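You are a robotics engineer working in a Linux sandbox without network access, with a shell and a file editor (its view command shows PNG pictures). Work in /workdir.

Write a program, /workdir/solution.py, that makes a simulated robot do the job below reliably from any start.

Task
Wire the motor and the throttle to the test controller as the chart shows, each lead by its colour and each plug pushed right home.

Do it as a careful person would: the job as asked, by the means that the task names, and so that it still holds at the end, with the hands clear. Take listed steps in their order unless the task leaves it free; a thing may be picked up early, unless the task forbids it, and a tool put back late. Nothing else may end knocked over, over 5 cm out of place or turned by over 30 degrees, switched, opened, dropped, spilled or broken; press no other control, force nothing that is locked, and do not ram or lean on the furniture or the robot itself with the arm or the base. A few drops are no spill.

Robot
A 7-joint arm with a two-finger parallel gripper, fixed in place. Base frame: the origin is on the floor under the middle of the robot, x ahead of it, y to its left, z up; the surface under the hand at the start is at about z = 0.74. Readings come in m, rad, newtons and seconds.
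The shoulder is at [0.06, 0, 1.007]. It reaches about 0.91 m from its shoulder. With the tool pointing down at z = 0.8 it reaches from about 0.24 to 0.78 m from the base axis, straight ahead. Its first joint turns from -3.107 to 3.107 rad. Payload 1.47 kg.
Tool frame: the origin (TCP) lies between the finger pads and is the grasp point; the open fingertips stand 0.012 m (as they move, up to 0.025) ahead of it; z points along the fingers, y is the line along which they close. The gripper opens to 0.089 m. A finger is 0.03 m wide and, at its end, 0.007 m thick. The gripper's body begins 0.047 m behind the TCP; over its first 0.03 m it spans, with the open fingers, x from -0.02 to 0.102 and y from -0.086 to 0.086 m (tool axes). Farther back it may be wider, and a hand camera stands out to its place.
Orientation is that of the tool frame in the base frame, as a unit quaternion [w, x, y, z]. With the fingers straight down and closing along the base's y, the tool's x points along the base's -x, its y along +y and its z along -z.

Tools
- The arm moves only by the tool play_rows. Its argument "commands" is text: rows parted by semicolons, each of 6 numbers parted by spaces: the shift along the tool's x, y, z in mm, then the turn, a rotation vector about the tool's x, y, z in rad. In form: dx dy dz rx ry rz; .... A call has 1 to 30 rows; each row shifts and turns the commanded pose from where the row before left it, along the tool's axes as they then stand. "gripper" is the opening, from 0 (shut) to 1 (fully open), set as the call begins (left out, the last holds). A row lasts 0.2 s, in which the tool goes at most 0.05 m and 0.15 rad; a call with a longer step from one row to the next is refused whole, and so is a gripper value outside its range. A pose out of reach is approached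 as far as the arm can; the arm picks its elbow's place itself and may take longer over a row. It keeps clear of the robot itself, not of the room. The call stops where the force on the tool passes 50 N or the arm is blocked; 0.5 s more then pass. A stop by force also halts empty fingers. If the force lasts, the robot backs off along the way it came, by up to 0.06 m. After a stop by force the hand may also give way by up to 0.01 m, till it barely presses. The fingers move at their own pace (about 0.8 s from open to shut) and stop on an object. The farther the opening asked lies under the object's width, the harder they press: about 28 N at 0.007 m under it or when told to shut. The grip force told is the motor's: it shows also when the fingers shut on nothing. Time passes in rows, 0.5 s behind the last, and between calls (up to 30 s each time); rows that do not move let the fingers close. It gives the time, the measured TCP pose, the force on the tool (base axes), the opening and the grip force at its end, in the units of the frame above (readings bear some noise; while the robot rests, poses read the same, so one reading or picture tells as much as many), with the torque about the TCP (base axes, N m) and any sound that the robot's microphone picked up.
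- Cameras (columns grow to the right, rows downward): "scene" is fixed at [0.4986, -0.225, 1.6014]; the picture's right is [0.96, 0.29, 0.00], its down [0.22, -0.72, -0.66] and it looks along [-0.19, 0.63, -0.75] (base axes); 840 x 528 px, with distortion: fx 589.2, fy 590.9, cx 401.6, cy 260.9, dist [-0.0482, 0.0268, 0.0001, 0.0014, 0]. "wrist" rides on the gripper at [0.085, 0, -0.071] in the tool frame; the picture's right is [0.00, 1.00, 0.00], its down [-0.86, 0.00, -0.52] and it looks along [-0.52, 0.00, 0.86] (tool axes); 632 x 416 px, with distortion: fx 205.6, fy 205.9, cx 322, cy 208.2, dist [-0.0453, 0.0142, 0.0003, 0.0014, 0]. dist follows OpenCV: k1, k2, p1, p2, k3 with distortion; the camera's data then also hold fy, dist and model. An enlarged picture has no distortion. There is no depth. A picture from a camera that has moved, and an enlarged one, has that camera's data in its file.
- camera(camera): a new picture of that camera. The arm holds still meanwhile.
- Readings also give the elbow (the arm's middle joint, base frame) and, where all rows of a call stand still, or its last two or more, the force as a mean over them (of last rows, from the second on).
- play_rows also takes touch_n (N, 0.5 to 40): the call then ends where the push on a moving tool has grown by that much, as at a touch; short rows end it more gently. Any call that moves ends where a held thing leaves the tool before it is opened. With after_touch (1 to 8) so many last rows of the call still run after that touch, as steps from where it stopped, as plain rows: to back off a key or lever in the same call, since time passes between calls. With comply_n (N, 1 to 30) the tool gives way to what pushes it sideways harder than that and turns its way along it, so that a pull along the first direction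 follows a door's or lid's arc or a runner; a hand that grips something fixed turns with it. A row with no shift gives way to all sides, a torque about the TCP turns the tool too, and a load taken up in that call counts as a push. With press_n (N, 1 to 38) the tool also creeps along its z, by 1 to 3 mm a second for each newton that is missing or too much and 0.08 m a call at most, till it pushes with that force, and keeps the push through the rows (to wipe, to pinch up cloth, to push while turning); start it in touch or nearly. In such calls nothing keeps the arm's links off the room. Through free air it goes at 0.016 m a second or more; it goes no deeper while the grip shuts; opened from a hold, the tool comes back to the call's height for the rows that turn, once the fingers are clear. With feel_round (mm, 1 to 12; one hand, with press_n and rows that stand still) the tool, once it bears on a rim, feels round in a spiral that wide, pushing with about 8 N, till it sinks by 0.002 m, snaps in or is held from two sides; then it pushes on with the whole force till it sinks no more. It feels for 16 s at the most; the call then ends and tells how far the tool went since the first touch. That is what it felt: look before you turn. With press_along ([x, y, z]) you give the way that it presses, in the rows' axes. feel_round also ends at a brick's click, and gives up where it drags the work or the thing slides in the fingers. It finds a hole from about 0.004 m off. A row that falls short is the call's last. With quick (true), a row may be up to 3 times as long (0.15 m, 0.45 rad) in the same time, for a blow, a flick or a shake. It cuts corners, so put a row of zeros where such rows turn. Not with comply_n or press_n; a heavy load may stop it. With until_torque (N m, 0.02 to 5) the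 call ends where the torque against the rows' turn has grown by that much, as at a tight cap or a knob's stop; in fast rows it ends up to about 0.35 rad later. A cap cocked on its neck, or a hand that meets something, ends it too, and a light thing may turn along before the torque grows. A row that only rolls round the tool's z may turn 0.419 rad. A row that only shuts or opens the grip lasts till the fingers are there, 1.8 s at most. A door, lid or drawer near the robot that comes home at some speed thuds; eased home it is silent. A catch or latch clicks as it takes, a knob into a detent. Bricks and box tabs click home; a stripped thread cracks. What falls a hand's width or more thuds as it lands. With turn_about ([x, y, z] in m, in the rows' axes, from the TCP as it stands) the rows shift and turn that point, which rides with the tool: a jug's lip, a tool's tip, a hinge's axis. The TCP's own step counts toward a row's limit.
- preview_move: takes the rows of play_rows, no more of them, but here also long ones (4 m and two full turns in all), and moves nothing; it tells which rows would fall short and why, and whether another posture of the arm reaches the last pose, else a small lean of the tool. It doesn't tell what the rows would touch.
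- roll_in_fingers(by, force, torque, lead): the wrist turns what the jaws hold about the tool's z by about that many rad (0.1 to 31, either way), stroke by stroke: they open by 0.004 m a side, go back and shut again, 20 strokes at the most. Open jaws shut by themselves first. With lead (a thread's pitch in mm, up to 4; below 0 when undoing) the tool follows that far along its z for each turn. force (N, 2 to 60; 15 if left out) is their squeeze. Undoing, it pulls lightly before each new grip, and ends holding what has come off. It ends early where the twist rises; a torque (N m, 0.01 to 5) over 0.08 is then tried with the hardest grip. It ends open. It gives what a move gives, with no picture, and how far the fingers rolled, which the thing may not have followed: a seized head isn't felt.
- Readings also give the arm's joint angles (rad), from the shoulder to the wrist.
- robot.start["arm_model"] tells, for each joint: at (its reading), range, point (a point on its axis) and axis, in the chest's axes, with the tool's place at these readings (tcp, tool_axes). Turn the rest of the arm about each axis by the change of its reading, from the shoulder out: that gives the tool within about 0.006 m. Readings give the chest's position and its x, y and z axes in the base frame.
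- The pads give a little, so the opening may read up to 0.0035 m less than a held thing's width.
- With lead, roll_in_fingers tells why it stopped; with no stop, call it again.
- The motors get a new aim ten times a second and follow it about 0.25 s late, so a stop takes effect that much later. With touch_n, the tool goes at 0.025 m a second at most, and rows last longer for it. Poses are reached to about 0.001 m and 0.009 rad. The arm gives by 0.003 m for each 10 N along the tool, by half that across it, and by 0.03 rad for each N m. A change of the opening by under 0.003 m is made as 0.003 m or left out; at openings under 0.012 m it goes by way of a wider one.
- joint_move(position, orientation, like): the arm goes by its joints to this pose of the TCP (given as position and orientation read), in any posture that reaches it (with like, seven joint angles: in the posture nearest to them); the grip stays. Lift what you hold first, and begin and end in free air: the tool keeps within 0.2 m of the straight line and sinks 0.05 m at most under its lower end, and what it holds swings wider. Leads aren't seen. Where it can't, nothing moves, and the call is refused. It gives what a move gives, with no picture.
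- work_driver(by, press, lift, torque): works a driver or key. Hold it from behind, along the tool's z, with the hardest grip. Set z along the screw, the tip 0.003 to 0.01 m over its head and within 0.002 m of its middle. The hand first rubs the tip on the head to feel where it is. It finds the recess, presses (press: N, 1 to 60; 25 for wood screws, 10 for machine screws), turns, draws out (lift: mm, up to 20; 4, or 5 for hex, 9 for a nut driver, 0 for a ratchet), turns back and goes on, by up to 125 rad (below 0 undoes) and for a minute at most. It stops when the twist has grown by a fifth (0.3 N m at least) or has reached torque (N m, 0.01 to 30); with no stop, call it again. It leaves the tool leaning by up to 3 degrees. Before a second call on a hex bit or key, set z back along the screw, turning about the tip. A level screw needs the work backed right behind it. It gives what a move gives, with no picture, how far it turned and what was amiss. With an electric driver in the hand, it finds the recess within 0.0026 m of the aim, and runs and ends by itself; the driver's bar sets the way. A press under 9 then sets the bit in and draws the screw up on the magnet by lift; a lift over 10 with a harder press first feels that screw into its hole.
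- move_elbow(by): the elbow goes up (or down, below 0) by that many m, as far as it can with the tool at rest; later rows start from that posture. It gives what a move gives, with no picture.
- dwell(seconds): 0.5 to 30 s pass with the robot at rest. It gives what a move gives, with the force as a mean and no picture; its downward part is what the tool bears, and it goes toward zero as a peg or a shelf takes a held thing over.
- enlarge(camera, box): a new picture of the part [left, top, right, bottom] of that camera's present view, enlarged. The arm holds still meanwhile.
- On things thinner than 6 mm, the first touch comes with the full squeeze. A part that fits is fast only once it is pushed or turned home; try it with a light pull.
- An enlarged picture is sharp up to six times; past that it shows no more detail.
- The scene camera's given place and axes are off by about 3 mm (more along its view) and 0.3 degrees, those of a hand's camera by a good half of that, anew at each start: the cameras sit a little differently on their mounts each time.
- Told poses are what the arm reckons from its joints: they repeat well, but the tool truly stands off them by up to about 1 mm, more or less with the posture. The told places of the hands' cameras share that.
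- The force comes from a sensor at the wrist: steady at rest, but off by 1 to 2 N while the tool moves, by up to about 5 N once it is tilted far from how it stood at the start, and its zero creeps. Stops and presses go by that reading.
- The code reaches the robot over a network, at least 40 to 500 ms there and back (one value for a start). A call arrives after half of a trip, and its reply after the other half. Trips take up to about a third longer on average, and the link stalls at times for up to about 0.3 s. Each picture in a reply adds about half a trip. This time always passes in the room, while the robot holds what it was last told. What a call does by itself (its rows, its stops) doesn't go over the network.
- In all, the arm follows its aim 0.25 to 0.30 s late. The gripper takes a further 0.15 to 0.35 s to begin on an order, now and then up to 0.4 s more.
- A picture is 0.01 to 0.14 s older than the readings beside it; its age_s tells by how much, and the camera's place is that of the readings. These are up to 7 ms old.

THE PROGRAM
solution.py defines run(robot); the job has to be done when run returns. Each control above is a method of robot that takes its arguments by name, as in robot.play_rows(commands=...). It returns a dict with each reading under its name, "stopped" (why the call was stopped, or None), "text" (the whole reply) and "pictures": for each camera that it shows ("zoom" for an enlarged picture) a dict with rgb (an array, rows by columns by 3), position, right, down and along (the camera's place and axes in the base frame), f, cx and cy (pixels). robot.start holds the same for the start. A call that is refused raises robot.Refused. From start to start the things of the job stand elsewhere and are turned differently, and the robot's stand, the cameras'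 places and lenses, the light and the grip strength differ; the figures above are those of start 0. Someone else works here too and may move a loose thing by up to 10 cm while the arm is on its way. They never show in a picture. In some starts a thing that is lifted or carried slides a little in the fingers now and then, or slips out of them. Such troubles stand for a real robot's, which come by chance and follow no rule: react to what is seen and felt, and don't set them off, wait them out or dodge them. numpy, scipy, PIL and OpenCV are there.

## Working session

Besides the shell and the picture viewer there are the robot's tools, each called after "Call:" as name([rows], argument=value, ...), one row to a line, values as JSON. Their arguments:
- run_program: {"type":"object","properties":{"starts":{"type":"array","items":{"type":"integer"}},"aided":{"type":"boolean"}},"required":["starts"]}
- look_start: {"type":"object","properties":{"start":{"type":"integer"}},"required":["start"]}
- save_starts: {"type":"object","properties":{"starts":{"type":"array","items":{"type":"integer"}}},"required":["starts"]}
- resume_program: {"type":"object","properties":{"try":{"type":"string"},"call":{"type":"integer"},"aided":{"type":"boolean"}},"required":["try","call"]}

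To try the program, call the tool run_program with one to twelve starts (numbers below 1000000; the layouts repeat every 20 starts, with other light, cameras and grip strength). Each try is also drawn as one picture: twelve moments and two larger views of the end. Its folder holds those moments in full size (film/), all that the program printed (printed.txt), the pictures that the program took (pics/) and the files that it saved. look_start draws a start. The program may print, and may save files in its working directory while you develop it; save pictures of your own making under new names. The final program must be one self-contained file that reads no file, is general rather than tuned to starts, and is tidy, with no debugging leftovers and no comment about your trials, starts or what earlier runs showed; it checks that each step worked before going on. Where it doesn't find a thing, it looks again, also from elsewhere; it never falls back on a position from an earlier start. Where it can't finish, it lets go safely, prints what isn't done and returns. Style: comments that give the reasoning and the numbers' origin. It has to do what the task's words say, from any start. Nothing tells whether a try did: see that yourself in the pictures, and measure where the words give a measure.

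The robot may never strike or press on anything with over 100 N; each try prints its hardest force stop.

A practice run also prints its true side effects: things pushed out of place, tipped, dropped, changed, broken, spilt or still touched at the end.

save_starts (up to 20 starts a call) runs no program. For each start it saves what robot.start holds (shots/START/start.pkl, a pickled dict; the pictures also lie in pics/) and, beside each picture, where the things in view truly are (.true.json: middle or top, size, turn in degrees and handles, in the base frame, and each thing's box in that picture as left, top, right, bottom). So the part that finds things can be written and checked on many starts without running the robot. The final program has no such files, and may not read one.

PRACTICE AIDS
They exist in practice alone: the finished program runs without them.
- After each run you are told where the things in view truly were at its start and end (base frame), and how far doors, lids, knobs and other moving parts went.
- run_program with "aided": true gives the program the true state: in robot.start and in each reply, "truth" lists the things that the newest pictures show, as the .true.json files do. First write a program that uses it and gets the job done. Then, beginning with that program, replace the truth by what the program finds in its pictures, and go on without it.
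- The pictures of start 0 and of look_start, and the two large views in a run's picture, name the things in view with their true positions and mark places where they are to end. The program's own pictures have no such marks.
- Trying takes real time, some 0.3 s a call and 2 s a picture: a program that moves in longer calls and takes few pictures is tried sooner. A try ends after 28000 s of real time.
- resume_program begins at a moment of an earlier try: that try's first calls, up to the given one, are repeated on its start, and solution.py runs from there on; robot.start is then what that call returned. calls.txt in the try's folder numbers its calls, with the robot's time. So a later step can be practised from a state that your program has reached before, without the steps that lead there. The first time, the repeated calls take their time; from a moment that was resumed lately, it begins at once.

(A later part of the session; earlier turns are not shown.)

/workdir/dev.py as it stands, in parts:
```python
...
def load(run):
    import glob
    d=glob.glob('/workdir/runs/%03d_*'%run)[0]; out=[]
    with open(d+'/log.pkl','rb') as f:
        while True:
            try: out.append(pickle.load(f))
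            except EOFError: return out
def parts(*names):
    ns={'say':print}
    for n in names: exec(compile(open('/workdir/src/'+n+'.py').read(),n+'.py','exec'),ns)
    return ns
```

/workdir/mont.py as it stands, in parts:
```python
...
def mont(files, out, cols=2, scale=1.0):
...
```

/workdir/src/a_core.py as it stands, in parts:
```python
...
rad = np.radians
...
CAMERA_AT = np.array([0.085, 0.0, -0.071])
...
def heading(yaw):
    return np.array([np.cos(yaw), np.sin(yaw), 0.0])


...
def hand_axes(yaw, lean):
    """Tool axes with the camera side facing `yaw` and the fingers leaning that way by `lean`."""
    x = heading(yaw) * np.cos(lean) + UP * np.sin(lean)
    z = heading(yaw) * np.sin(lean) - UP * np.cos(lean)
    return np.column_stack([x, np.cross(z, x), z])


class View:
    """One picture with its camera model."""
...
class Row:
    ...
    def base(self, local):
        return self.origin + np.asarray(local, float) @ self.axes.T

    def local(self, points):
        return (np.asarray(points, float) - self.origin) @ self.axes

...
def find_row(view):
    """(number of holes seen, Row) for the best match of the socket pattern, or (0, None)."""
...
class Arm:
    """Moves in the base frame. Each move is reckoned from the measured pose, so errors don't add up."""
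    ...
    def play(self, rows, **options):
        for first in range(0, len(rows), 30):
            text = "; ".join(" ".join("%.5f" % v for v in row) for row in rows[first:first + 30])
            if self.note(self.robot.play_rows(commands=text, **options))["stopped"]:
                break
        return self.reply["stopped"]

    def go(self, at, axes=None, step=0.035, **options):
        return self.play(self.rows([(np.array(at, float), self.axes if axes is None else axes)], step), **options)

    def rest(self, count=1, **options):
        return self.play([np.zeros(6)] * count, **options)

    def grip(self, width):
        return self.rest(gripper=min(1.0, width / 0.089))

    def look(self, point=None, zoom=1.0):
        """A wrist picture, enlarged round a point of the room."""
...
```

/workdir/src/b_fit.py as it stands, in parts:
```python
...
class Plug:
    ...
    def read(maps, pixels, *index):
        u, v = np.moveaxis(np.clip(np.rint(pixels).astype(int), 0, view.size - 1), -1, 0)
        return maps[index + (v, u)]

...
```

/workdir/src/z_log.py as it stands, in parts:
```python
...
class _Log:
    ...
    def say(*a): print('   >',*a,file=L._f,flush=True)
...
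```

```bash
cd /workdir && cat src/b_fit.py && cat src/z_log.py && cat dev.py mont.py
```

```text
# Plug frame: origin in the middle of the body, x toward the pin, z up as it sits in its socket.
BODY = np.array([0.015, 0.0075, 0.007])
CHAMFER = 0.002
BOOT = 0.008
PIN = {"yellow": 0.010, "green": 0.010, "blue": 0.010, "white": 0.013, "red": 0.014}
# Each lead's colour as a multiple of the bench's grey.
TINT = {"yellow": (1.88, 1.66, 0.55), "green": (0.50, 1.38, 0.65), "blue": (0.55, 0.93, 1.60),
        "red": (1.75, 0.50, 0.45)}


def body_edges(half=BODY, chamfer=CHAMFER):
    """The chamfered body's edges cut into short pieces: their ends, and the two faces that meet there."""
    signs = np.array(np.meshgrid([-1, 1], [-1, 1], [-1, 1])).reshape(3, -1).T
    corners = np.vstack([signs * (half - chamfer * (1 - axis)) for axis in np.eye(3)])
    normals = [n for n in np.array(np.meshgrid([-1, 0, 1], [-1, 0, 1], [-1, 0, 1])).reshape(3, -1).T if n.any()]
    faces = [set(np.nonzero(corners @ n > (corners @ n).max() - 1e-9)[0]) for n in normals]
    ends, meeting = [], []
    for i, first in enumerate(faces):
        for j, second in enumerate(faces[:i]):
            if len(first & second) == 2:
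                a, b = corners[sorted(first & second)]
                cuts = np.linspace(0, 1, 1 + int(max(1, round(np.linalg.norm(b - a) / 0.004))))
                for t0, t1 in zip(cuts, cuts[1:]):
                    ends.append([a + (b - a) * t0, a + (b - a) * t1])
                    meeting.append([normals[i] / np.linalg.norm(normals[i]), normals[j] / np.linalg.norm(normals[j])])
    return np.array(ends), np.array(meeting)


EDGE_ENDS, EDGE_FACES = body_edges()


def ramp(value, low, high):
    return np.clip((value - low) / (high - low), 0, 1).astype(np.float32)


def colour_maps(ratio):
    """For an image divided by the bench's grey: how much each pixel belongs to each coloured lead."""
    level = ratio.mean(-1)
    chroma = ratio - level[..., None]
    size = np.linalg.norm(chroma, axis=-1) + 1e-6
    vivid = ramp(size / np.maximum(level, 0.55), 0.14, 0.42)
    maps = {}
    for name, tint in TINT.items():
        hue = np.array(tint) - np.mean(tint)
        maps[name] = vivid * ramp(chroma @ (hue / np.linalg.norm(hue)) / size, 0.86, 0.92)
    return maps


class Plug:
    """A plug's colour and pose (in the base frame, or in the tool frame while it is held)."""

    def __init__(self, colour, at, axes):
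        self.colour, self.at, self.axes = colour, np.array(at, float), np.array(axes, float)
        self.support = 0.0

    @classmethod
    def lying(cls, colour, at, yaw):
        return cls(colour, at, turn(UP * yaw))

    @property
    def yaw(self):
        return np.arctan2(self.axes[1, 0], self.axes[0, 0])

    def points(self, local):
        return self.at + np.asarray(local, float) @ self.axes.T

    def moved(self, change):
        """Shifted along, and turned about, its own axes."""
        return Plug(self.colour, self.points(change[:3]), self.axes @ turn(change[3:]))

    def seen_from(self, at, axes):
        return Plug(self.colour, (self.at - at) @ axes, axes.T @ self.axes)

    def carried_by(self, at, axes):
        return Plug(self.colour, at + axes @ self.at, axes @ self.axes)

    def edges(self, eye):
        """Visible edge pieces in the plug frame, and which of them form the outline."""
        sight = (eye - self.at) @ self.axes - EDGE_ENDS.mean(1)
        facing = np.einsum("efk,ek->ef", EDGE_FACES, sight / np.linalg.norm(sight, axis=1, keepdims=True)) > 0.06
        shown = facing.any(1)
        return EDGE_ENDS[shown], ~facing[shown].all(1)


def across(ends):
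    """Unit normals of pixel segments."""
    along = ends[..., 1, :] - ends[..., 0, :]
    return along[..., ::-1] * [1, -1] / (np.linalg.norm(along, axis=-1, keepdims=True) + 1e-9)


def edge_profiles(image, ends, normals, offsets):
    """Image values across pixel segments, averaged along each: (segment, offset[, channel])."""
    on_line = ends[:, :1] + np.linspace(0.15, 0.85, 9)[:, None] * (ends[:, 1:] - ends[:, :1])
    return sample(image, on_line[:, :, None] + offsets[:, None] * normals[:, None, None]).mean(1)


def peaks(strength, offsets):
    """Place (to a fraction of a step) and height of each row's maximum; height 0 if it lies at an end."""
    strength = np.nan_to_num(strength)
    best = strength.argmax(1)
    inner = np.clip(best, 1, len(offsets) - 2)
    a, b, c = (strength[np.arange(len(best)), inner + k] for k in (-1, 0, 1))
    fraction = np.clip(0.5 * (a - c) / np.minimum(a - 2 * b + c, -1e-9), -1, 1)
    return offsets[inner] + fraction * (offsets[1] - offsets[0]), np.where(best == inner, b, 0)


def edge_image(view):
    return cv2.GaussianBlur(np.log(view.rgb.astype(np.float32) + 30), (0, 0), 0.8)


def pixels_per_metre(view, point):
    return view.f[0] / ((point - view.at) @ view.axes[:, 2])


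def search_plug(view, guess, own, turns, shifts):
    """The few best of all given turns and shifts: edges on steps in the picture, own colour inside the outline."""
    scale = pixels_per_metre(view, guess.at)
    image = edge_image(view)
    du, dv = (cv2.Sobel(image, cv2.CV_32F, k, 1 - k) / 8 for k in (1, 0))
    angles = np.arange(8) * np.pi / 8
    slopes = [np.linalg.norm(du * np.cos(a) + dv * np.sin(a), axis=2) for a in angles]
    creases = []
    for k in range(8):
        step = np.maximum(slopes[k] - slopes[k - 4], 0)
        step = cv2.dilate(step / (step + 0.012), np.ones((3, 3)))
        creases.append(cv2.GaussianBlur(step, (0, 0), 0.00012 * scale))
    creases = np.array(creases)

    def read(maps, pixels, *index):
        u, v = np.moveaxis(np.clip(np.rint(pixels).astype(int), 0, view.size - 1), -1, 0)
        return maps[index + (v, u)]

    found = []
    for spin in turns:
        plug = guess.moved(np.r_[0, 0, 0, spin])
        local, outline = plug.edges(view.at)
        ends = view.pixels(plug.points(local))
        normals = across(ends)
        normals *= np.sign(np.sum(normals * (ends.mean(1) - view.pixels(plug.at)), 1))[:, None]
        length = np.linalg.norm(ends[:, 1] - ends[:, 0], axis=1)
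        kind = np.rint(np.arctan2(normals[:, 1], normals[:, 0]) / angles[1]).astype(int) % 8
        middle = view.pixels(plug.points(local.mean(1)) + shifts[:, None])
        side = normals[outline] * 0.0006 * scale
        enclosed = read(own, middle[:, outline] - side) - read(own, middle[:, outline] + side)
        score = read(creases, middle, kind) @ length / length.sum()
        score += 0.4 * enclosed @ length[outline] / length[outline].sum()
        found.append((score.max(), Plug(plug.colour, plug.at + shifts[score.argmax()], plug.axes)))
    return [plug for _, plug in sorted(found, key=lambda pair: -pair[0])[:4]]


def refine_plug(view, plug, spread):
    """Pull the model's edges onto the picture's. `spread` is how far each of the six freedoms may stray."""
    image, scale = edge_image(view), pixels_per_metre(view, plug.at)
    change, spread = np.zeros(6), np.array(spread, float)
    for reach in (0.0010, 0.0008, 0.0006, 0.0005, 0.0004):
        now = plug.moved(change)
        local = now.edges(view.at)[0]
        ends = view.pixels(now.points(local))
        normals, offsets = across(ends), np.linspace(-1, 1, 21) * max(reach * scale, 2.0)
        slope = np.gradient(edge_profiles(image, ends, normals, offsets), offsets, axis=1)
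        shift, height = peaks(np.linalg.norm(slope, axis=2), offsets)
        length = np.minimum(np.linalg.norm(ends[:, 1] - ends[:, 0], axis=1) / scale / 0.004, 1)
        weight = np.sqrt(length) * height / (height + 0.03)
        target = ends.mean(1) + shift[:, None] * normals
        noise = max(0.00008 * scale, 0.4)

        def misses(trial):
            return np.sum((view.pixels(plug.moved(trial).points(local.mean(1))) - target) * normals, 1) / noise

        for _ in range(4):
            miss = misses(change)
            slopes = np.column_stack([(misses(change + 0.01 * unit) - miss) / 0.01 for unit in np.diag(spread)])
            trust = weight ** 2 / (1 + (miss * 0.0004 / reach / 1.5) ** 2)
            system = slopes.T @ (slopes * trust[:, None]) + np.eye(6)
            change = change - spread * np.linalg.solve(system, slopes.T @ (trust * miss) + change / spread)
    result = plug.moved(change)
    result.support = np.sum(length * (abs(misses(change)) < 2) * (height > 0.008)) / length.sum()
    return result


def own_colour(view, colour, grey):
    ratio = cv2.GaussianBlur(view.rgb.astype(np.float32), (0, 0), 1.0) / grey
    if colour != "white":
        return colour_maps(ratio)[colour]
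    # Even in the hand's shadow the white plastic is a little warmer than the bench.
    level = ratio.mean(2)
    warm = (ratio[..., 0] - ratio[..., 2]) / (level + 0.1)
    return np.maximum(ramp(level, 1.15, 1.45), ramp(warm, 0.03, 0.08) * ramp(level, 0.5, 0.7)) * ramp(abs(warm), 0.4, 0.25)


def fit_plug(view, guess, grey, turns, shifts, spread):
    own = own_colour(view, guess.colour, grey)
    fits = [refine_plug(view, plug, spread) for plug in search_plug(view, guess, own, turns, shifts)]
    result = max(fits, key=lambda plug: plug.support)
    face = result.points([[x, y, 0] for x in np.linspace(-0.011, 0.011, 8) for y in (-0.004, 0, 0.004)])
    result.filled = float(np.nan_to_num(view.sample(face, own)).mean())
    return result


def lattice(*sides):
    """All sums of one multiple of each direction; a side is (direction, reach, step)."""
    points = np.zeros((1, 3))
    for direction, reach, step in sides:
        multiples = np.arange(-round(reach / step), round(reach / step) + 1) * step
        points = (points[:, None] + multiples[:, None] * np.asarray(direction, float)).reshape(-1, 3)
    return points


def fit_held(view, guess, grey):
    """Between the pads a plug can only slide in their plane and pivot about the line of the grip."""
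    sight = (guess.at - view.at) / np.linalg.norm(guess.at - view.at)
    side = guess.axes[:, 1]
    shifts = lattice((sight, 0.009, 0.001), (np.cross(sight, side), 0.011, 0.00025), (side, 0.0003, 0.0003))
    return fit_plug(view, guess, grey, lattice(([0, 1, 0], rad(45), rad(3))), shifts,
                    [0.003, 0.001, 0.003, 0.01, 0.1, 0.01])


def fit_lying(view, guess, grey):
    shifts = lattice((guess.axes[:, 0], 0.004, 0.0004), (guess.axes[:, 1], 0.003, 0.0004))
    return fit_plug(view, guess, grey, lattice((UP, rad(10), rad(2))), shifts, [0.003, 0.003, 0.002, 0.1, 0.06, 0.05])


FINGER_TIP = 0.0255      # ahead of the TCP, at openings up to 0.03 m
FINGER_HALF = 0.016      # half a finger's width
FINGER_THICK = 0.007


def camera_offset(view, at, axes, width):
    """How far the wrist camera truly sits off its told place (tool frame), from the outline of the black fingers."""
    inner, outer, lines, outward = width / 2, width / 2 + FINGER_THICK, [], []
    for side in (-1, 1):
        for a, b, away in (([FINGER_HALF, outer, 0.009], [FINGER_HALF, outer, 0.024], [0, 1, 0]),
                           ([0.013, inner, 0.0245], [-0.013, inner, 0.0245], [0, -1, 0]),
                           ([FINGER_HALF, inner + 0.003, FINGER_TIP], [FINGER_HALF, outer - 0.0005, FINGER_TIP], [1, 0, 1])):
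            cuts = np.linspace(a, b, 5) * [1, side, 1]
            lines += list(zip(cuts, cuts[1:]))
            outward += [np.array(away) * [1, side, 1] * 0.001] * 4
    lines, outward = np.array(lines), np.array(outward)
    image, scale = edge_image(view).mean(2), pixels_per_metre(view, at)
    offset, miss = np.zeros(3), None
    for reach in (0.005, 0.002, 0.0008):
        ends = view.pixels(at + (lines - offset) @ axes.T)
        normals, offsets = across(ends), np.arange(-reach * scale, reach * scale, 0.5)
        beyond = view.pixels(at + (lines.mean(1) + outward - offset) @ axes.T) - ends.mean(1)
        normals *= np.sign(np.sum(normals * beyond, 1))[:, None]
        shift, height = peaks(np.gradient(edge_profiles(image, ends, normals, offsets), axis=1), offsets)
        target = ends.mean(1) + shift[:, None] * normals

        def misses(trial):
            off_line = np.sum((view.pixels(at + (lines.mean(1) - trial) @ axes.T) - target) * normals, 1)
            return np.r_[off_line * (height > 0.02), trial / 0.02]

        offset = least_squares(misses, offset, loss="soft_l1", x_scale=0.001).x
        miss = np.where(height > 0.02, abs(misses(offset)[:-3]), np.inf) / scale
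    return offset, miss

# ---- development logger ----
import pickle as _pk, time as _tm, traceback as _tb
class _Log:
    def __init__(s, r):
        s._r=r; s.start=r.start; s.Refused=r.Refused; s._f=open('out.txt','w'); s._p=open('log.pkl','wb'); s._n=0
        _pk.dump(('start',{},r.start),s._p)
    def __getattr__(s,name):
        fn=getattr(s._r,name)
        def call(**kw):
            t=_tm.time()
            try: o=fn(**kw)
            except s.Refused as e:
                _pk.dump((name,kw,str(e)),s._p); print('REFUSED',name,e,file=s._f,flush=True); raise
            s._n+=1
            _pk.dump((name,kw,o),s._p); s._p.flush()
            k={a:(b if a!='commands' else '%d rows'%(b.count(';')+1)) for a,b in kw.items()}
            if 'position' in o and name not in ('camera','enlarge'):
                known=('time_s','position','orientation','wrist_force','torque','grip_width','grasp_force','joint','elbow','chest')
                extra=' | '.join(l for l in o['text'].split('\n') if not l.startswith(known))
                print('#%d t=%.1f %s p=%s F=%s T=%s w=%.4f g=%s J=%s %s (%.1fs)'%(s._n,o['time_s'],k,o['position'],o['wrist_force'],o['torque'],o['grip_width'],o['grasp_force'],[round(j,2) for j in o['joint angles']],extra,_tm.time()-t),file=s._f,flush=True)
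            else: print('#%d %s %s %s'%(s._n,name,k,o['text'][:200] if name=='preview_move' else ''),file=s._f,flush=True)
            return o
        return call
_run=run
def run(robot):
    global say
    L=_Log(robot)
    def say(*a): print('   >',*a,file=L._f,flush=True)
    try: _run(L)
    except Exception: print(_tb.format_exc()); print(_tb.format_exc(),file=L._f,flush=True)
import pickle, sys, numpy as np, cv2
sys.path.insert(0,'/workdir')
def load(run):
    import glob
    d=glob.glob('/workdir/runs/%03d_*'%run)[0]; out=[]
    with open(d+'/log.pkl','rb') as f:
        while True:
            try: out.append(pickle.load(f))
            except EOFError: return out
def parts(*names):
    ns={'say':print}
    for n in names: exec(compile(open('/workdir/src/'+n+'.py').read(),n+'.py','exec'),ns)
    return ns
import sys, cv2, numpy as np
def mont(files, out, cols=2, scale=1.0):
    ims=[cv2.imread(f) if isinstance(f,str) else f for f in files]
    ims=[cv2.resize(i,None,fx=scale,fy=scale,interpolation=cv2.INTER_AREA if scale<1 else cv2.INTER_CUBIC) for i in ims]
    h=max(i.shape[0] for i in ims); w=max(i.shape[1] for i in ims)
    rows=(len(ims)+cols-1)//cols
    M=np.zeros((rows*h,cols*w,3),np.uint8)
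    for k,i in enumerate(ims):
        M[k//cols*h:k//cols*h+i.shape[0],k%cols*w:k%cols*w+i.shape[1]]=i
        if isinstance(files[k],str):
            cv2.putText(M,files[k].split('/')[-1][:-4],(k%cols*w+3,k//cols*h+14),0,0.5,(0,0,255),1)
    cv2.imwrite(out,M)
if __name__=='__main__':
    mont(sys.argv[4:],sys.argv[1],int(sys.argv[2]),float(sys.argv[3]))
```

```bash
cd /workdir && cat tmp/t1.py tmp/ba.py tmp/e1.py tmp/e2.py && ls shots/0 shots/0/pics && python3 -c "
import json;d=json.load(open('shots/0/pics/000_scene.true.json'));print(json.dumps(d)[:3000])"
```

```text
from dev import *
import time
from mont import mont
globals().update(ns:=parts('a_core','b_fit'))
L=load(6)
class R: start=L[0][2]
arm=Arm(R); k=0; ims=[]
cols=['yellow']*2+['white']*2+['red']; leans=[23,12,23,12,15]
for n,kw,o in L[1:]:
    if n=='play_rows': arm.note(o)
    if n=='enlarge':
        k+=1; j=k-3
        if k==2:
            v=View(o['pictures']['zoom']); off,miss=camera_offset(v,arm.at,arm.axes,arm.width); print((off*1000).round(2),(miss*1000).round(2))
        if j<0 or j%5 not in (1,2): continue
        v=View(o['pictures']['zoom']); v.at+=arm.axes@off; col=cols[j//5]; lean=rad(leans[j//5])
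        grey=np.median(v.rgb[:60].reshape(-1,3),0)
        A=hand_axes(0,lean); fwd=0.016*np.cos(lean)+0.0255*np.sin(lean); dn=0.0255*np.cos(lean)+0.016*np.sin(lean)
        nom=Plug(col,[fwd-0.012,0,-dn+0.006],np.eye(3)).seen_from(np.zeros(3),A).carried_by(arm.at,arm.axes)
        t=time.time()
        p=fit_held(v,nom,grey)
        d=p.seen_from(nom.at,nom.axes)
        print(col,(d.at*1000).round(2),np.degrees(turn_vector(d.axes)).round(2),round(p.support,2),round(p.filled,2),round(time.time()-t,1))
        if j%5==1:
            im=cv2.resize(v.rgb,None,fx=2,fy=2,interpolation=cv2.INTER_CUBIC)
            for a in (v.pixels(p.points(p.edges(v.at)[0].mean(1)))*2+0.5): cv2.circle(im,(int(round(a[0])),int(round(a[1]))),2,(0,255,255),-1)
            c=int(v.pixels(p.at)[0]*2); ims.append(im[50:720,c-170:c+170,::-1])
mont(ims,'tmp/a.png',5)
from dev import *
globals().update(parts('a_core'))
def hole(view,row,name,res=0.0002,half=0.011):
    s,h=np.meshgrid(np.arange(-half,half+1e-6,res),np.arange(-half,half+1e-6,res))
    pts=row.socket(name)+s[...,None]*row.axes[:,0]+h[...,None]*UP
    g=view.sample(pts,view.rgb.astype(np.float32).mean(2))
    if np.isnan(g).any(): return None
    panel=np.percentile(g,60)
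    lab,n=ndimage.label(g<0.72*panel)
    best=None
    for k in range(1,n+1):
        m=lab==k
        if m[0].any() or m[-1].any() or m[:,0].any() or m[:,-1].any(): continue
        a=m.sum()*res*res*1e6
        if a<10: continue
        w=np.clip((0.85*panel-g)/(0.25*panel),0,1)*ndimage.binary_dilation(m,iterations=5)
        p=(pts*w[...,None]).sum((0,1))/w.sum()
        d=np.linalg.norm(p-row.socket(name))
        if best is None or d<best[0]: best=(d,view.pixels(p),a)
    return best
for d in ('runs/005_start5','runs/005_start7'):
    f=open(d+'/log.pkl','rb'); log=[]
    try:
        while True: log.append(pickle.load(f))
    except EOFError: pass
    views=[View(list(o['pictures'].values())[0]) for n,k,o in log if n in('camera','enlarge')]
    sc,row=find_row(views[0]); print(sc,row.origin,np.degrees(row.yaw))
    obs=[]
    for i,v in enumerate(views[5:17]):
        for n in SOCKETS:
            b=hole(v,row,n)
            if b: obs.append((i,v,n,b[1],b[2]))
    names=list(SOCKETS)
    def res(x,obs,free):
        r=Row(row.origin+x[:3],row.yaw+x[3]); out=[]
        for i,v,n,uv,a in obs:
            P=r.socket(n)+(r.axes@x[10:].reshape(-1,3)[names.index(n)] if free else 0)
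            q=turn(x[7:10]).T@((P-v.at)@v.axes-x[4:7])
            out+=list((q[:2]/q[2]-(uv-v.centre)/v.f)*q[2]*1000)
        return np.r_[out,x[4:7]*1000*0.1/2,x[7:10]/0.003*0.1,x[10:]*1000*0.02]
    for sel,free in ((range(12),0),(range(12),1),(range(5),0),(range(7),0)):
        o=[k for k in obs if k[0] in sel]
        s=least_squares(res,np.zeros(40),args=(o,free),loss='soft_l1',f_scale=0.2,x_scale=0.001)
        x=s.x; e=s.fun[:2*len(o)].reshape(-1,2)
        print(len(o),'origin',(row.origin+x[:3]).round(4),np.degrees(row.yaw+x[3]).round(2),'cam',(x[4:7]*1000).round(2),np.degrees(x[7:10]).round(2),'rms',e.std(0).round(3))
        if free: print((x[10:].reshape(-1,3)*1000).round(2).T)
        if len(sel)==12 and free: print([ (i,e[[k[0]==i for k in o]].mean(0).round(2).tolist()) for i in sel])
    print({n:round(np.median([k[4] for k in obs if k[2]==n]),1) for n in names})
def run(robot):
    arm=Arm(robot)
    sc,row=max((find_row(View(robot.start['pictures'][c])) for c in ('wrist','scene')),key=lambda r:r[0])
    say(sc,row.origin,np.degrees(row.yaw))
    # roll to flipped
    az=np.arctan2(arm.at[1],arm.at[0]-0.06)
    d=(az-row.yaw)-arm.joints[6]; n=int(np.ceil(abs(d)/0.4))
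    arm.play([np.r_[0,0,0,0,0,d/n]]*n)
    def station(s,n,h,yaw,lean):
        R=hand_axes(row.yaw+rad(yaw),rad(lean)); arm.go(row.base([s,n,h])-R@CAMERA_AT,R); arm.rest()
    station(0,-0.12,0.36,0,15); arm.look()
    for s in (-0.15,0.15):
        station(s,-0.09,0.33,0,8); arm.look(); arm.look(row.base([s,-0.1,0]),1.7)
    for s,n,h,yaw,lean in [(0.2,-0.09,0.2,0,20),(0.1,-0.09,0.2,0,20),(0,-0.09,0.2,0,20),(-0.1,-0.09,0.2,0,20),(-0.2,-0.09,0.2,0,20),
            (-0.2,-0.13,0.19,-35,35),(-0.12,-0.13,0.19,35,35),(-0.15,-0.14,0.19,0,45),(0,-0.14,0.19,0,45),(0.15,-0.14,0.19,0,45),(0.1,-0.13,0.19,-35,35),(0.2,-0.13,0.19,35,35)]:
        station(s,n,h,yaw,lean); arm.look(row.base([s-0.13*np.tan(rad(yaw))*0.5,0,0.04]),2.2)
    station(0,-0.05,0.36,0,20)
    station(0,-0.05,0.40,0,50); arm.look()
    arm.robot.enlarge(camera='wrist',box=[160,0,480,80])
def run(robot):
    arm=Arm(robot)
    row=Row([0.5246,0.4080,0.74],rad(45))
    az=np.arctan2(arm.at[1],arm.at[0]-0.06)
    d=(az-row.yaw)-arm.joints[6]; n=int(np.ceil(abs(d)/0.4))
    arm.play([np.r_[0,0,0,0,0,d/n]]*n)
    def station(s,n,h,yaw,lean):
        R=hand_axes(row.yaw+rad(yaw),rad(lean)); arm.go(row.base([s,n,h])-R@CAMERA_AT,R); arm.rest()
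    def settle(p,R):
        for k in range(3):
            arm.go(p,R)
            if np.linalg.norm(arm.at-p)<0.0003: break
    station(0,-0.12,0.2,0,20); arm.look(arm.at+arm.axes@[0.005,0,0.015],3); arm.grip(0.03); arm.look(arm.at+arm.axes@[0.005,0,0.02],6)
    for col,side,name,lean,pin,mode in [('yellow',0,'U',23,10,'step'),('yellow',1,'A',12,10,'feel'),('white',0,'motor HALL',23,13,'step'),('white',1,'HALL',12,13,'feel'),('red',0,'SPEED',15,14,'step')]:
        arm.grip(0.089); station(0,-0.1,0.33,0,10); tr=robot.camera(camera='wrist')['truth']
        tr=tr['things'] if isinstance(tr,dict) else tr
        c=[t for t in tr if t['name']==col+' plug' and t['centre'][2]<0.76]
        c.sort(key=lambda t:row.local(t['centre'])[0]); t=c[0]; say(t)
        yaw=row.yaw+wrap(2*(rad(t['yaw']+90)-row.yaw))/2; dd=heading(yaw); P=np.array(t['centre'])-dd*(pin-8)/2000
        L=rad(lean); R=hand_axes(yaw,L); G=P+dd*(0.015-0.003-0.016*np.cos(L)-0.0255*np.sin(L)); G[2]=0.74+0.0255*np.cos(L)+0.016*np.sin(L)
        arm.go(G+UP*0.05,R,gripper=0.3); arm.rest(); arm.look(P,3)
        settle(G+UP*0.006,R); arm.go(G-UP*0.004,R,step=0.002,touch_n=2)
        arm.go(arm.at+UP*0.001); arm.grip(0); 
        off=arm.axes.T@(P-arm.at); say('off',off)
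        arm.go(arm.at+UP*0.05); arm.rest(); arm.look(arm.at+arm.axes@off,5)
        R=hand_axes(row.yaw,L); home=row.socket(name)-row.normal*0.015-R@off
        arm.go(home-row.normal*0.08+UP*0.02,R); arm.rest(); arm.look(arm.at+arm.axes@off,5)
        settle(home-row.normal*(pin/1000+0.003),R)
        def rep(tag): say(tag,'depth %.1f'%(pin+(arm.at-home)@row.normal*1000),'lat',(row.axes.T@(arm.at-home)*1000)[[0,2]].round(1),'F',(row.axes.T@arm.force).round(1))
        along=list(R.T@row.normal)
        if mode=='step':
            for k in range(30):
                arm.play([np.r_[arm.axes.T@row.normal*1.0,0,0,0]]); rep('step')
                if -arm.force@row.normal>38: break
        else:
            arm.go(arm.at+UP*0.0015+row.axes[:,0]*0.001)
            arm.go(arm.at+row.normal*0.008,step=0.001,touch_n=3); rep('touch')
            arm.rest(2,press_n=36,feel_round=4,press_along=along); rep('feel')
        arm.look(arm.at+arm.axes@off,3)
        arm.play([np.r_[arm.axes.T@row.normal*-1.0,0,0,0]]*3); rep('relax')
        arm.grip(0.026); arm.go(arm.at+UP*0.03); arm.go(arm.at+UP*0.02-row.normal*0.045); arm.rest(); arm.look(row.socket(name)-row.normal*0.01,5)
        arm.go(arm.at+UP*0.05)
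    station(0,-0.1,0.33,0,10); arm.look()
shots/0:
pics
start.pkl

shots/0/pics:
000_scene.json
000_scene.png
000_scene.true.json
000_wrist.json
000_wrist.png
000_wrist.true.json
{"time_s": 0.0, "things": [{"name": "yellow lead", "centre": [0.158, 0.416, 0.743], "corners": [[0.222, 0.497, 0.747], [0.145, 0.519, 0.747], [0.117, 0.359, 0.742], [0.166, 0.34, 0.742]], "top_z": 0.747, "box": [294, 235, 374, 309]}, {"name": "yellow plug", "centre": [0.151, 0.54, 0.747], "size": [0.015, 0.014, 0.048], "yaw": -16.0, "tilt": 90, "foot_top_z": [0.74, 0.754], "box": [340, 221, 355, 237]}, {"name": "yellow plug", "centre": [0.228, 0.518, 0.747], "size": [0.015, 0.014, 0.048], "yaw": -16.0, "tilt": 90, "foot_top_z": [0.74, 0.754], "box": [372, 237, 388, 253]}, {"name": "green lead", "centre": [0.08, 0.54, 0.743], "corners": [[0.163, 0.6, 0.747], [0.095, 0.642, 0.747], [0.022, 0.49, 0.742], [0.075, 0.472, 0.742]], "top_z": 0.747, "box": [278, 190, 364, 246]}, {"name": "green plug", "centre": [0.106, 0.66, 0.747], "size": [0.015, 0.014, 0.048], "yaw": -31.0, "tilt": 90, "foot_top_z": [0.74, 0.754], "box": [339, 180, 357, 192]}, {"name": "green plug", "centre": [0.175, 0.619, 0.747], "size": [0.015, 0.014, 0.048], "yaw": -31.0, "tilt": 90, "foot_top_z": [0.74, 0.754], "box": [362, 199, 381, 212]}, {"name": "blue lead", "centre": [0.259, 0.378, 0.746], "corners": [[0.309, 0.467, 0.747], [0.19, 0.371, 0.743], [0.229, 0.315, 0.742], [0.355, 0.402, 0.747]], "top_z": 0.758, "box": [331, 272, 427, 331]}, {"name": "blue plug", "centre": [0.327, 0.479, 0.747], "size": [0.015, 0.014, 0.048], "yaw": -55.0, "tilt": 90, "foot_top_z": [0.74, 0.754], "box": [411, 264, 435, 276]}, {"name": "blue plug", "centre": [0.373, 0.414, 0.747], "size": [0.015, 0.014, 0.048], "yaw": -55.0, "tilt": 90, "foot_top_z":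 [0.74, 0.754], "box": [426, 296, 451, 309]}, {"name": "white lead", "centre": [0.279, 0.252, 0.743], "corners": [[0.371, 0.299, 0.747], [0.309, 0.351, 0.747], [0.215, 0.211, 0.742], [0.264, 0.186, 0.742]], "top_z": 0.747, "box": [312, 321, 419, 398]}, {"name": "white plug", "centre": [0.324, 0.369, 0.747], "size": [0.015, 0.014, 0.051], "yaw": -40.0, "tilt": 90, "foot_top_z": [0.74, 0.754], "box": [392, 308, 419, 324]}, {"name": "white plug", "centre": [0.386, 0.317, 0.747], "size": [0.015, 0.014, 0.051], "yaw": -40.0, "tilt": 90, "foot_top_z": [0.74, 0.754], "box": [418, 338, 445, 357]}, {"name": "red lead", "centre": [0.445, 0.135, 0.743], "corners": [[0.496, 0.225, 0.747], [0.378, 0.122, 0.742], [0.407, 0.07, 0.742], [0.545, 0.162, 0.747]], "top_z": 0.747, "box": [385, 412, 505, 496]}, {"name": "red plug", "centre": [0.514, 0.24, 0.747], "size": [0.015, 0.014, 0.052], "yaw": -52.0, "tilt": 90, "foot_top_z": [0.74, 0.754], "box": [481, 400, 511, 417]}, {"name": "red plug", "centre": [0.564, 0.177, 0.747], "size": [0.015, 0.014, 0.052], "yaw": -52.0, "tilt": 90, "foot_top_z": [0.74, 0.754], "box": [504, 445, 535, 463]}]}
```

View /workdir/tmp/m0.png

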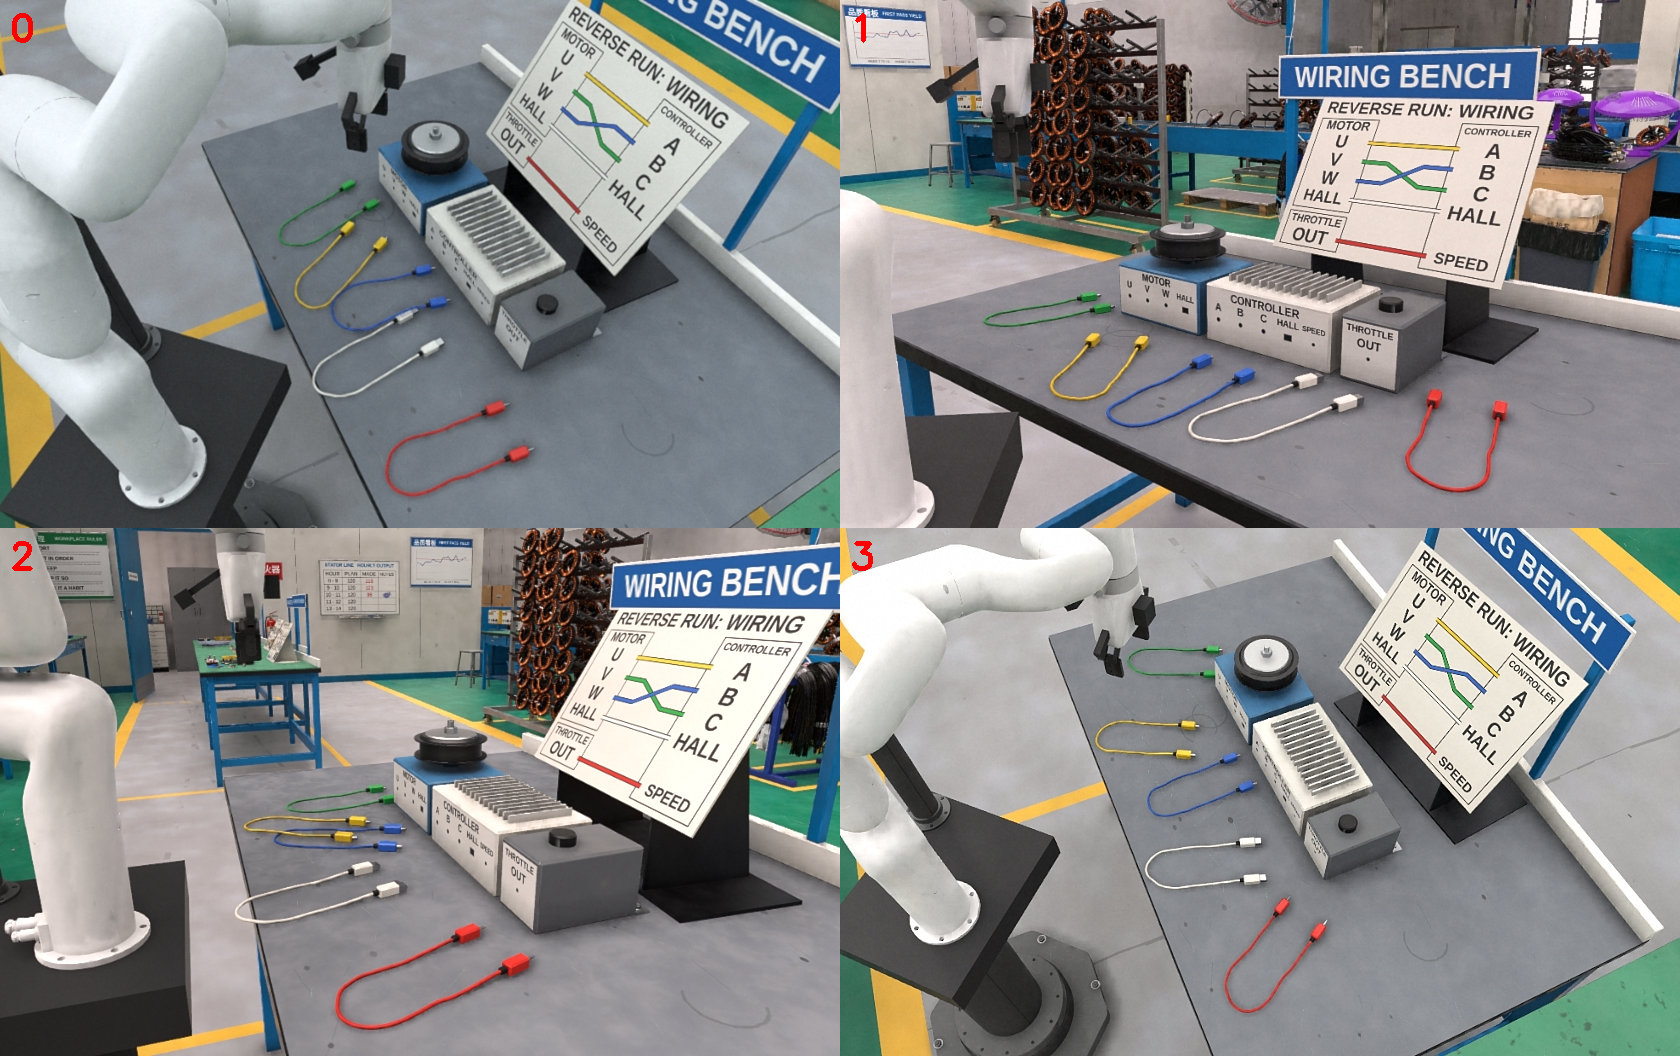

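```bash
cd /workdir && python3 - <<'E'
import re
s=open('src/b_fit.py').read()
s=s.replace("FINGER_TIP = 0.0255 ","FINGER_TIP = 0.0253 ").replace("FINGER_THICK = 0.007","FINGER_THICK = 0.0076")
open('src/b_fit.py','w').write(s)
E
python3 tmp/t1.py
cat > tmp/lay.py <<'E'
from dev import *
import json
from mont import mont
globals().update(parts('a_core','b_fit'))
ims=[]; rows={}
for k in range(20):
    st=pickle.load(open(f'shots/{k}/start.pkl','rb'))
    sc,row=max((find_row(View(st['pictures'][c])) for c in ('wrist','scene')),key=lambda r:r[0])
    th={}
    for c in ('scene','wrist'):
        for t in json.load(open(f'shots/{k}/pics/000_{c}.true.json'))['things']:
            th[(t['name'],tuple(t['centre']))]=t
    im=np.full((330,480,3),120,np.uint8)
    def px(p): l=row.local(p); return int(240+l[0]*500),int(110-l[1]*500)
    cv2.rectangle(im,px(row.base([-.262,0,0])),px(row.base([.277,.145,0])),(200,200,200),-1)
    for r in (0.70,0.75): cv2.circle(im,px([0.06,0,0]),int(r*500),(0,0,0),1)
    C=dict(yellow=(0,220,255),green=(0,200,0),blue=(255,80,0),white=(255,255,255),red=(0,0,255))
    for t in th.values():
        c=C[t['name'].split()[0]]
        if 'plug' in t['name']:
            d=heading(rad(t['yaw']+90)); P=np.array(t['centre'])
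            cv2.line(im,px(P-d*.02),px(P+d*.02),c,6)
        else: cv2.polylines(im,[np.array([px(p) for p in t['corners']])],True,c,1)
    cv2.putText(im,str(k),(5,20),0,0.7,(0,0,0),2); ims.append(im)
mont(ims,'tmp/a.png',4)
E
python3 tmp/lay.py
```

```text
[0.12 0.81 0.97] [0.02 0.03 0.03 0.02 0.07 0.05 0.05 0.05 0.02 0.   0.   0.   0.05 0.05
 0.06 0.06 0.1  0.11 0.12 0.14 0.04 0.04 0.03 0.03]
yellow [ 2.19 -0.26  0.81] [-0.26  0.28 -0.13] 0.71 1.0 1.3
yellow [ 2.   -0.11  0.52] [-0.26  0.27 -0.12] 0.75 1.0 1.1
yellow [2.82 0.18 0.58] [-0.17  0.42  0.15] 0.72 1.0 1.1
yellow [ 3.   -0.21  0.42] [-0.26  0.24  0.01] 0.69 1.0 1.1
white [1.52 0.42 1.51] [0.1  0.62 0.15] 0.64 1.0 1.0
white [ 1.59 -0.29  1.14] [-0.01  0.43  0.02] 0.64 1.0 1.1
white [2.08 0.82 0.81] [-0.07  0.18  0.26] 0.63 1.0 1.0
white [2.33 0.03 0.75] [ 0.07  0.3  -0.12] 0.66 1.0 1.0
red [1.75 0.37 0.74] [-0.03  0.28 -0.  ] 0.73 1.0 1.3
red [ 1.61 -0.18  0.5 ] [-0.05  0.23 -0.11] 0.69 1.0 1.1
```

View /workdir/tmp/a.png

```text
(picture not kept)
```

```bash
cd /workdir && cat > tmp/e3.py <<'E'
def run(robot):
    arm=Arm(robot)
    sc,row=max((find_row(View(robot.start['pictures'][c])) for c in ('wrist','scene')),key=lambda r:r[0])
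    say(sc,row.origin,np.degrees(row.yaw))
    az=np.arctan2(arm.at[1],arm.at[0]-0.06)
    d=(az-row.yaw)-arm.joints[6]; n=int(np.ceil(abs(d)/0.4))
    arm.play([np.r_[0,0,0,0,0,d/n]]*n)
    def station(s,n,h,yaw,lean,**k):
        R=hand_axes(row.yaw+rad(yaw),rad(lean)); arm.go(row.base([s,n,h])-R@CAMERA_AT,R,**k); arm.rest()
    station(0,-0.12,0.36,0,15); sc,row=find_row(arm.look()); say(sc,row.origin)
    station(-0.2,-0.10,0.21,0,20,gripper=0.03/0.089); arm.look(arm.at+arm.axes@[0.005,0,0.02],6); arm.grip(0.089)
    for s in (-0.2,-0.1,0,0.1,0.2):
        station(s,-0.10,0.21,0,20); arm.look(row.base([s,0,0.04]),2.2)
    for s,n in ((0.28,-0.07),(0,-0.12),(-0.28,-0.07)):
        station(s,n,0.38,0,18); arm.look(row.base([s,n-0.03,0]),1.7)
        robot.camera(camera='scene')
    arm.look()
E
cat src/a_core.py src/b_fit.py tmp/e3.py src/z_log.py > solution.py
```

```text
(no output)
```

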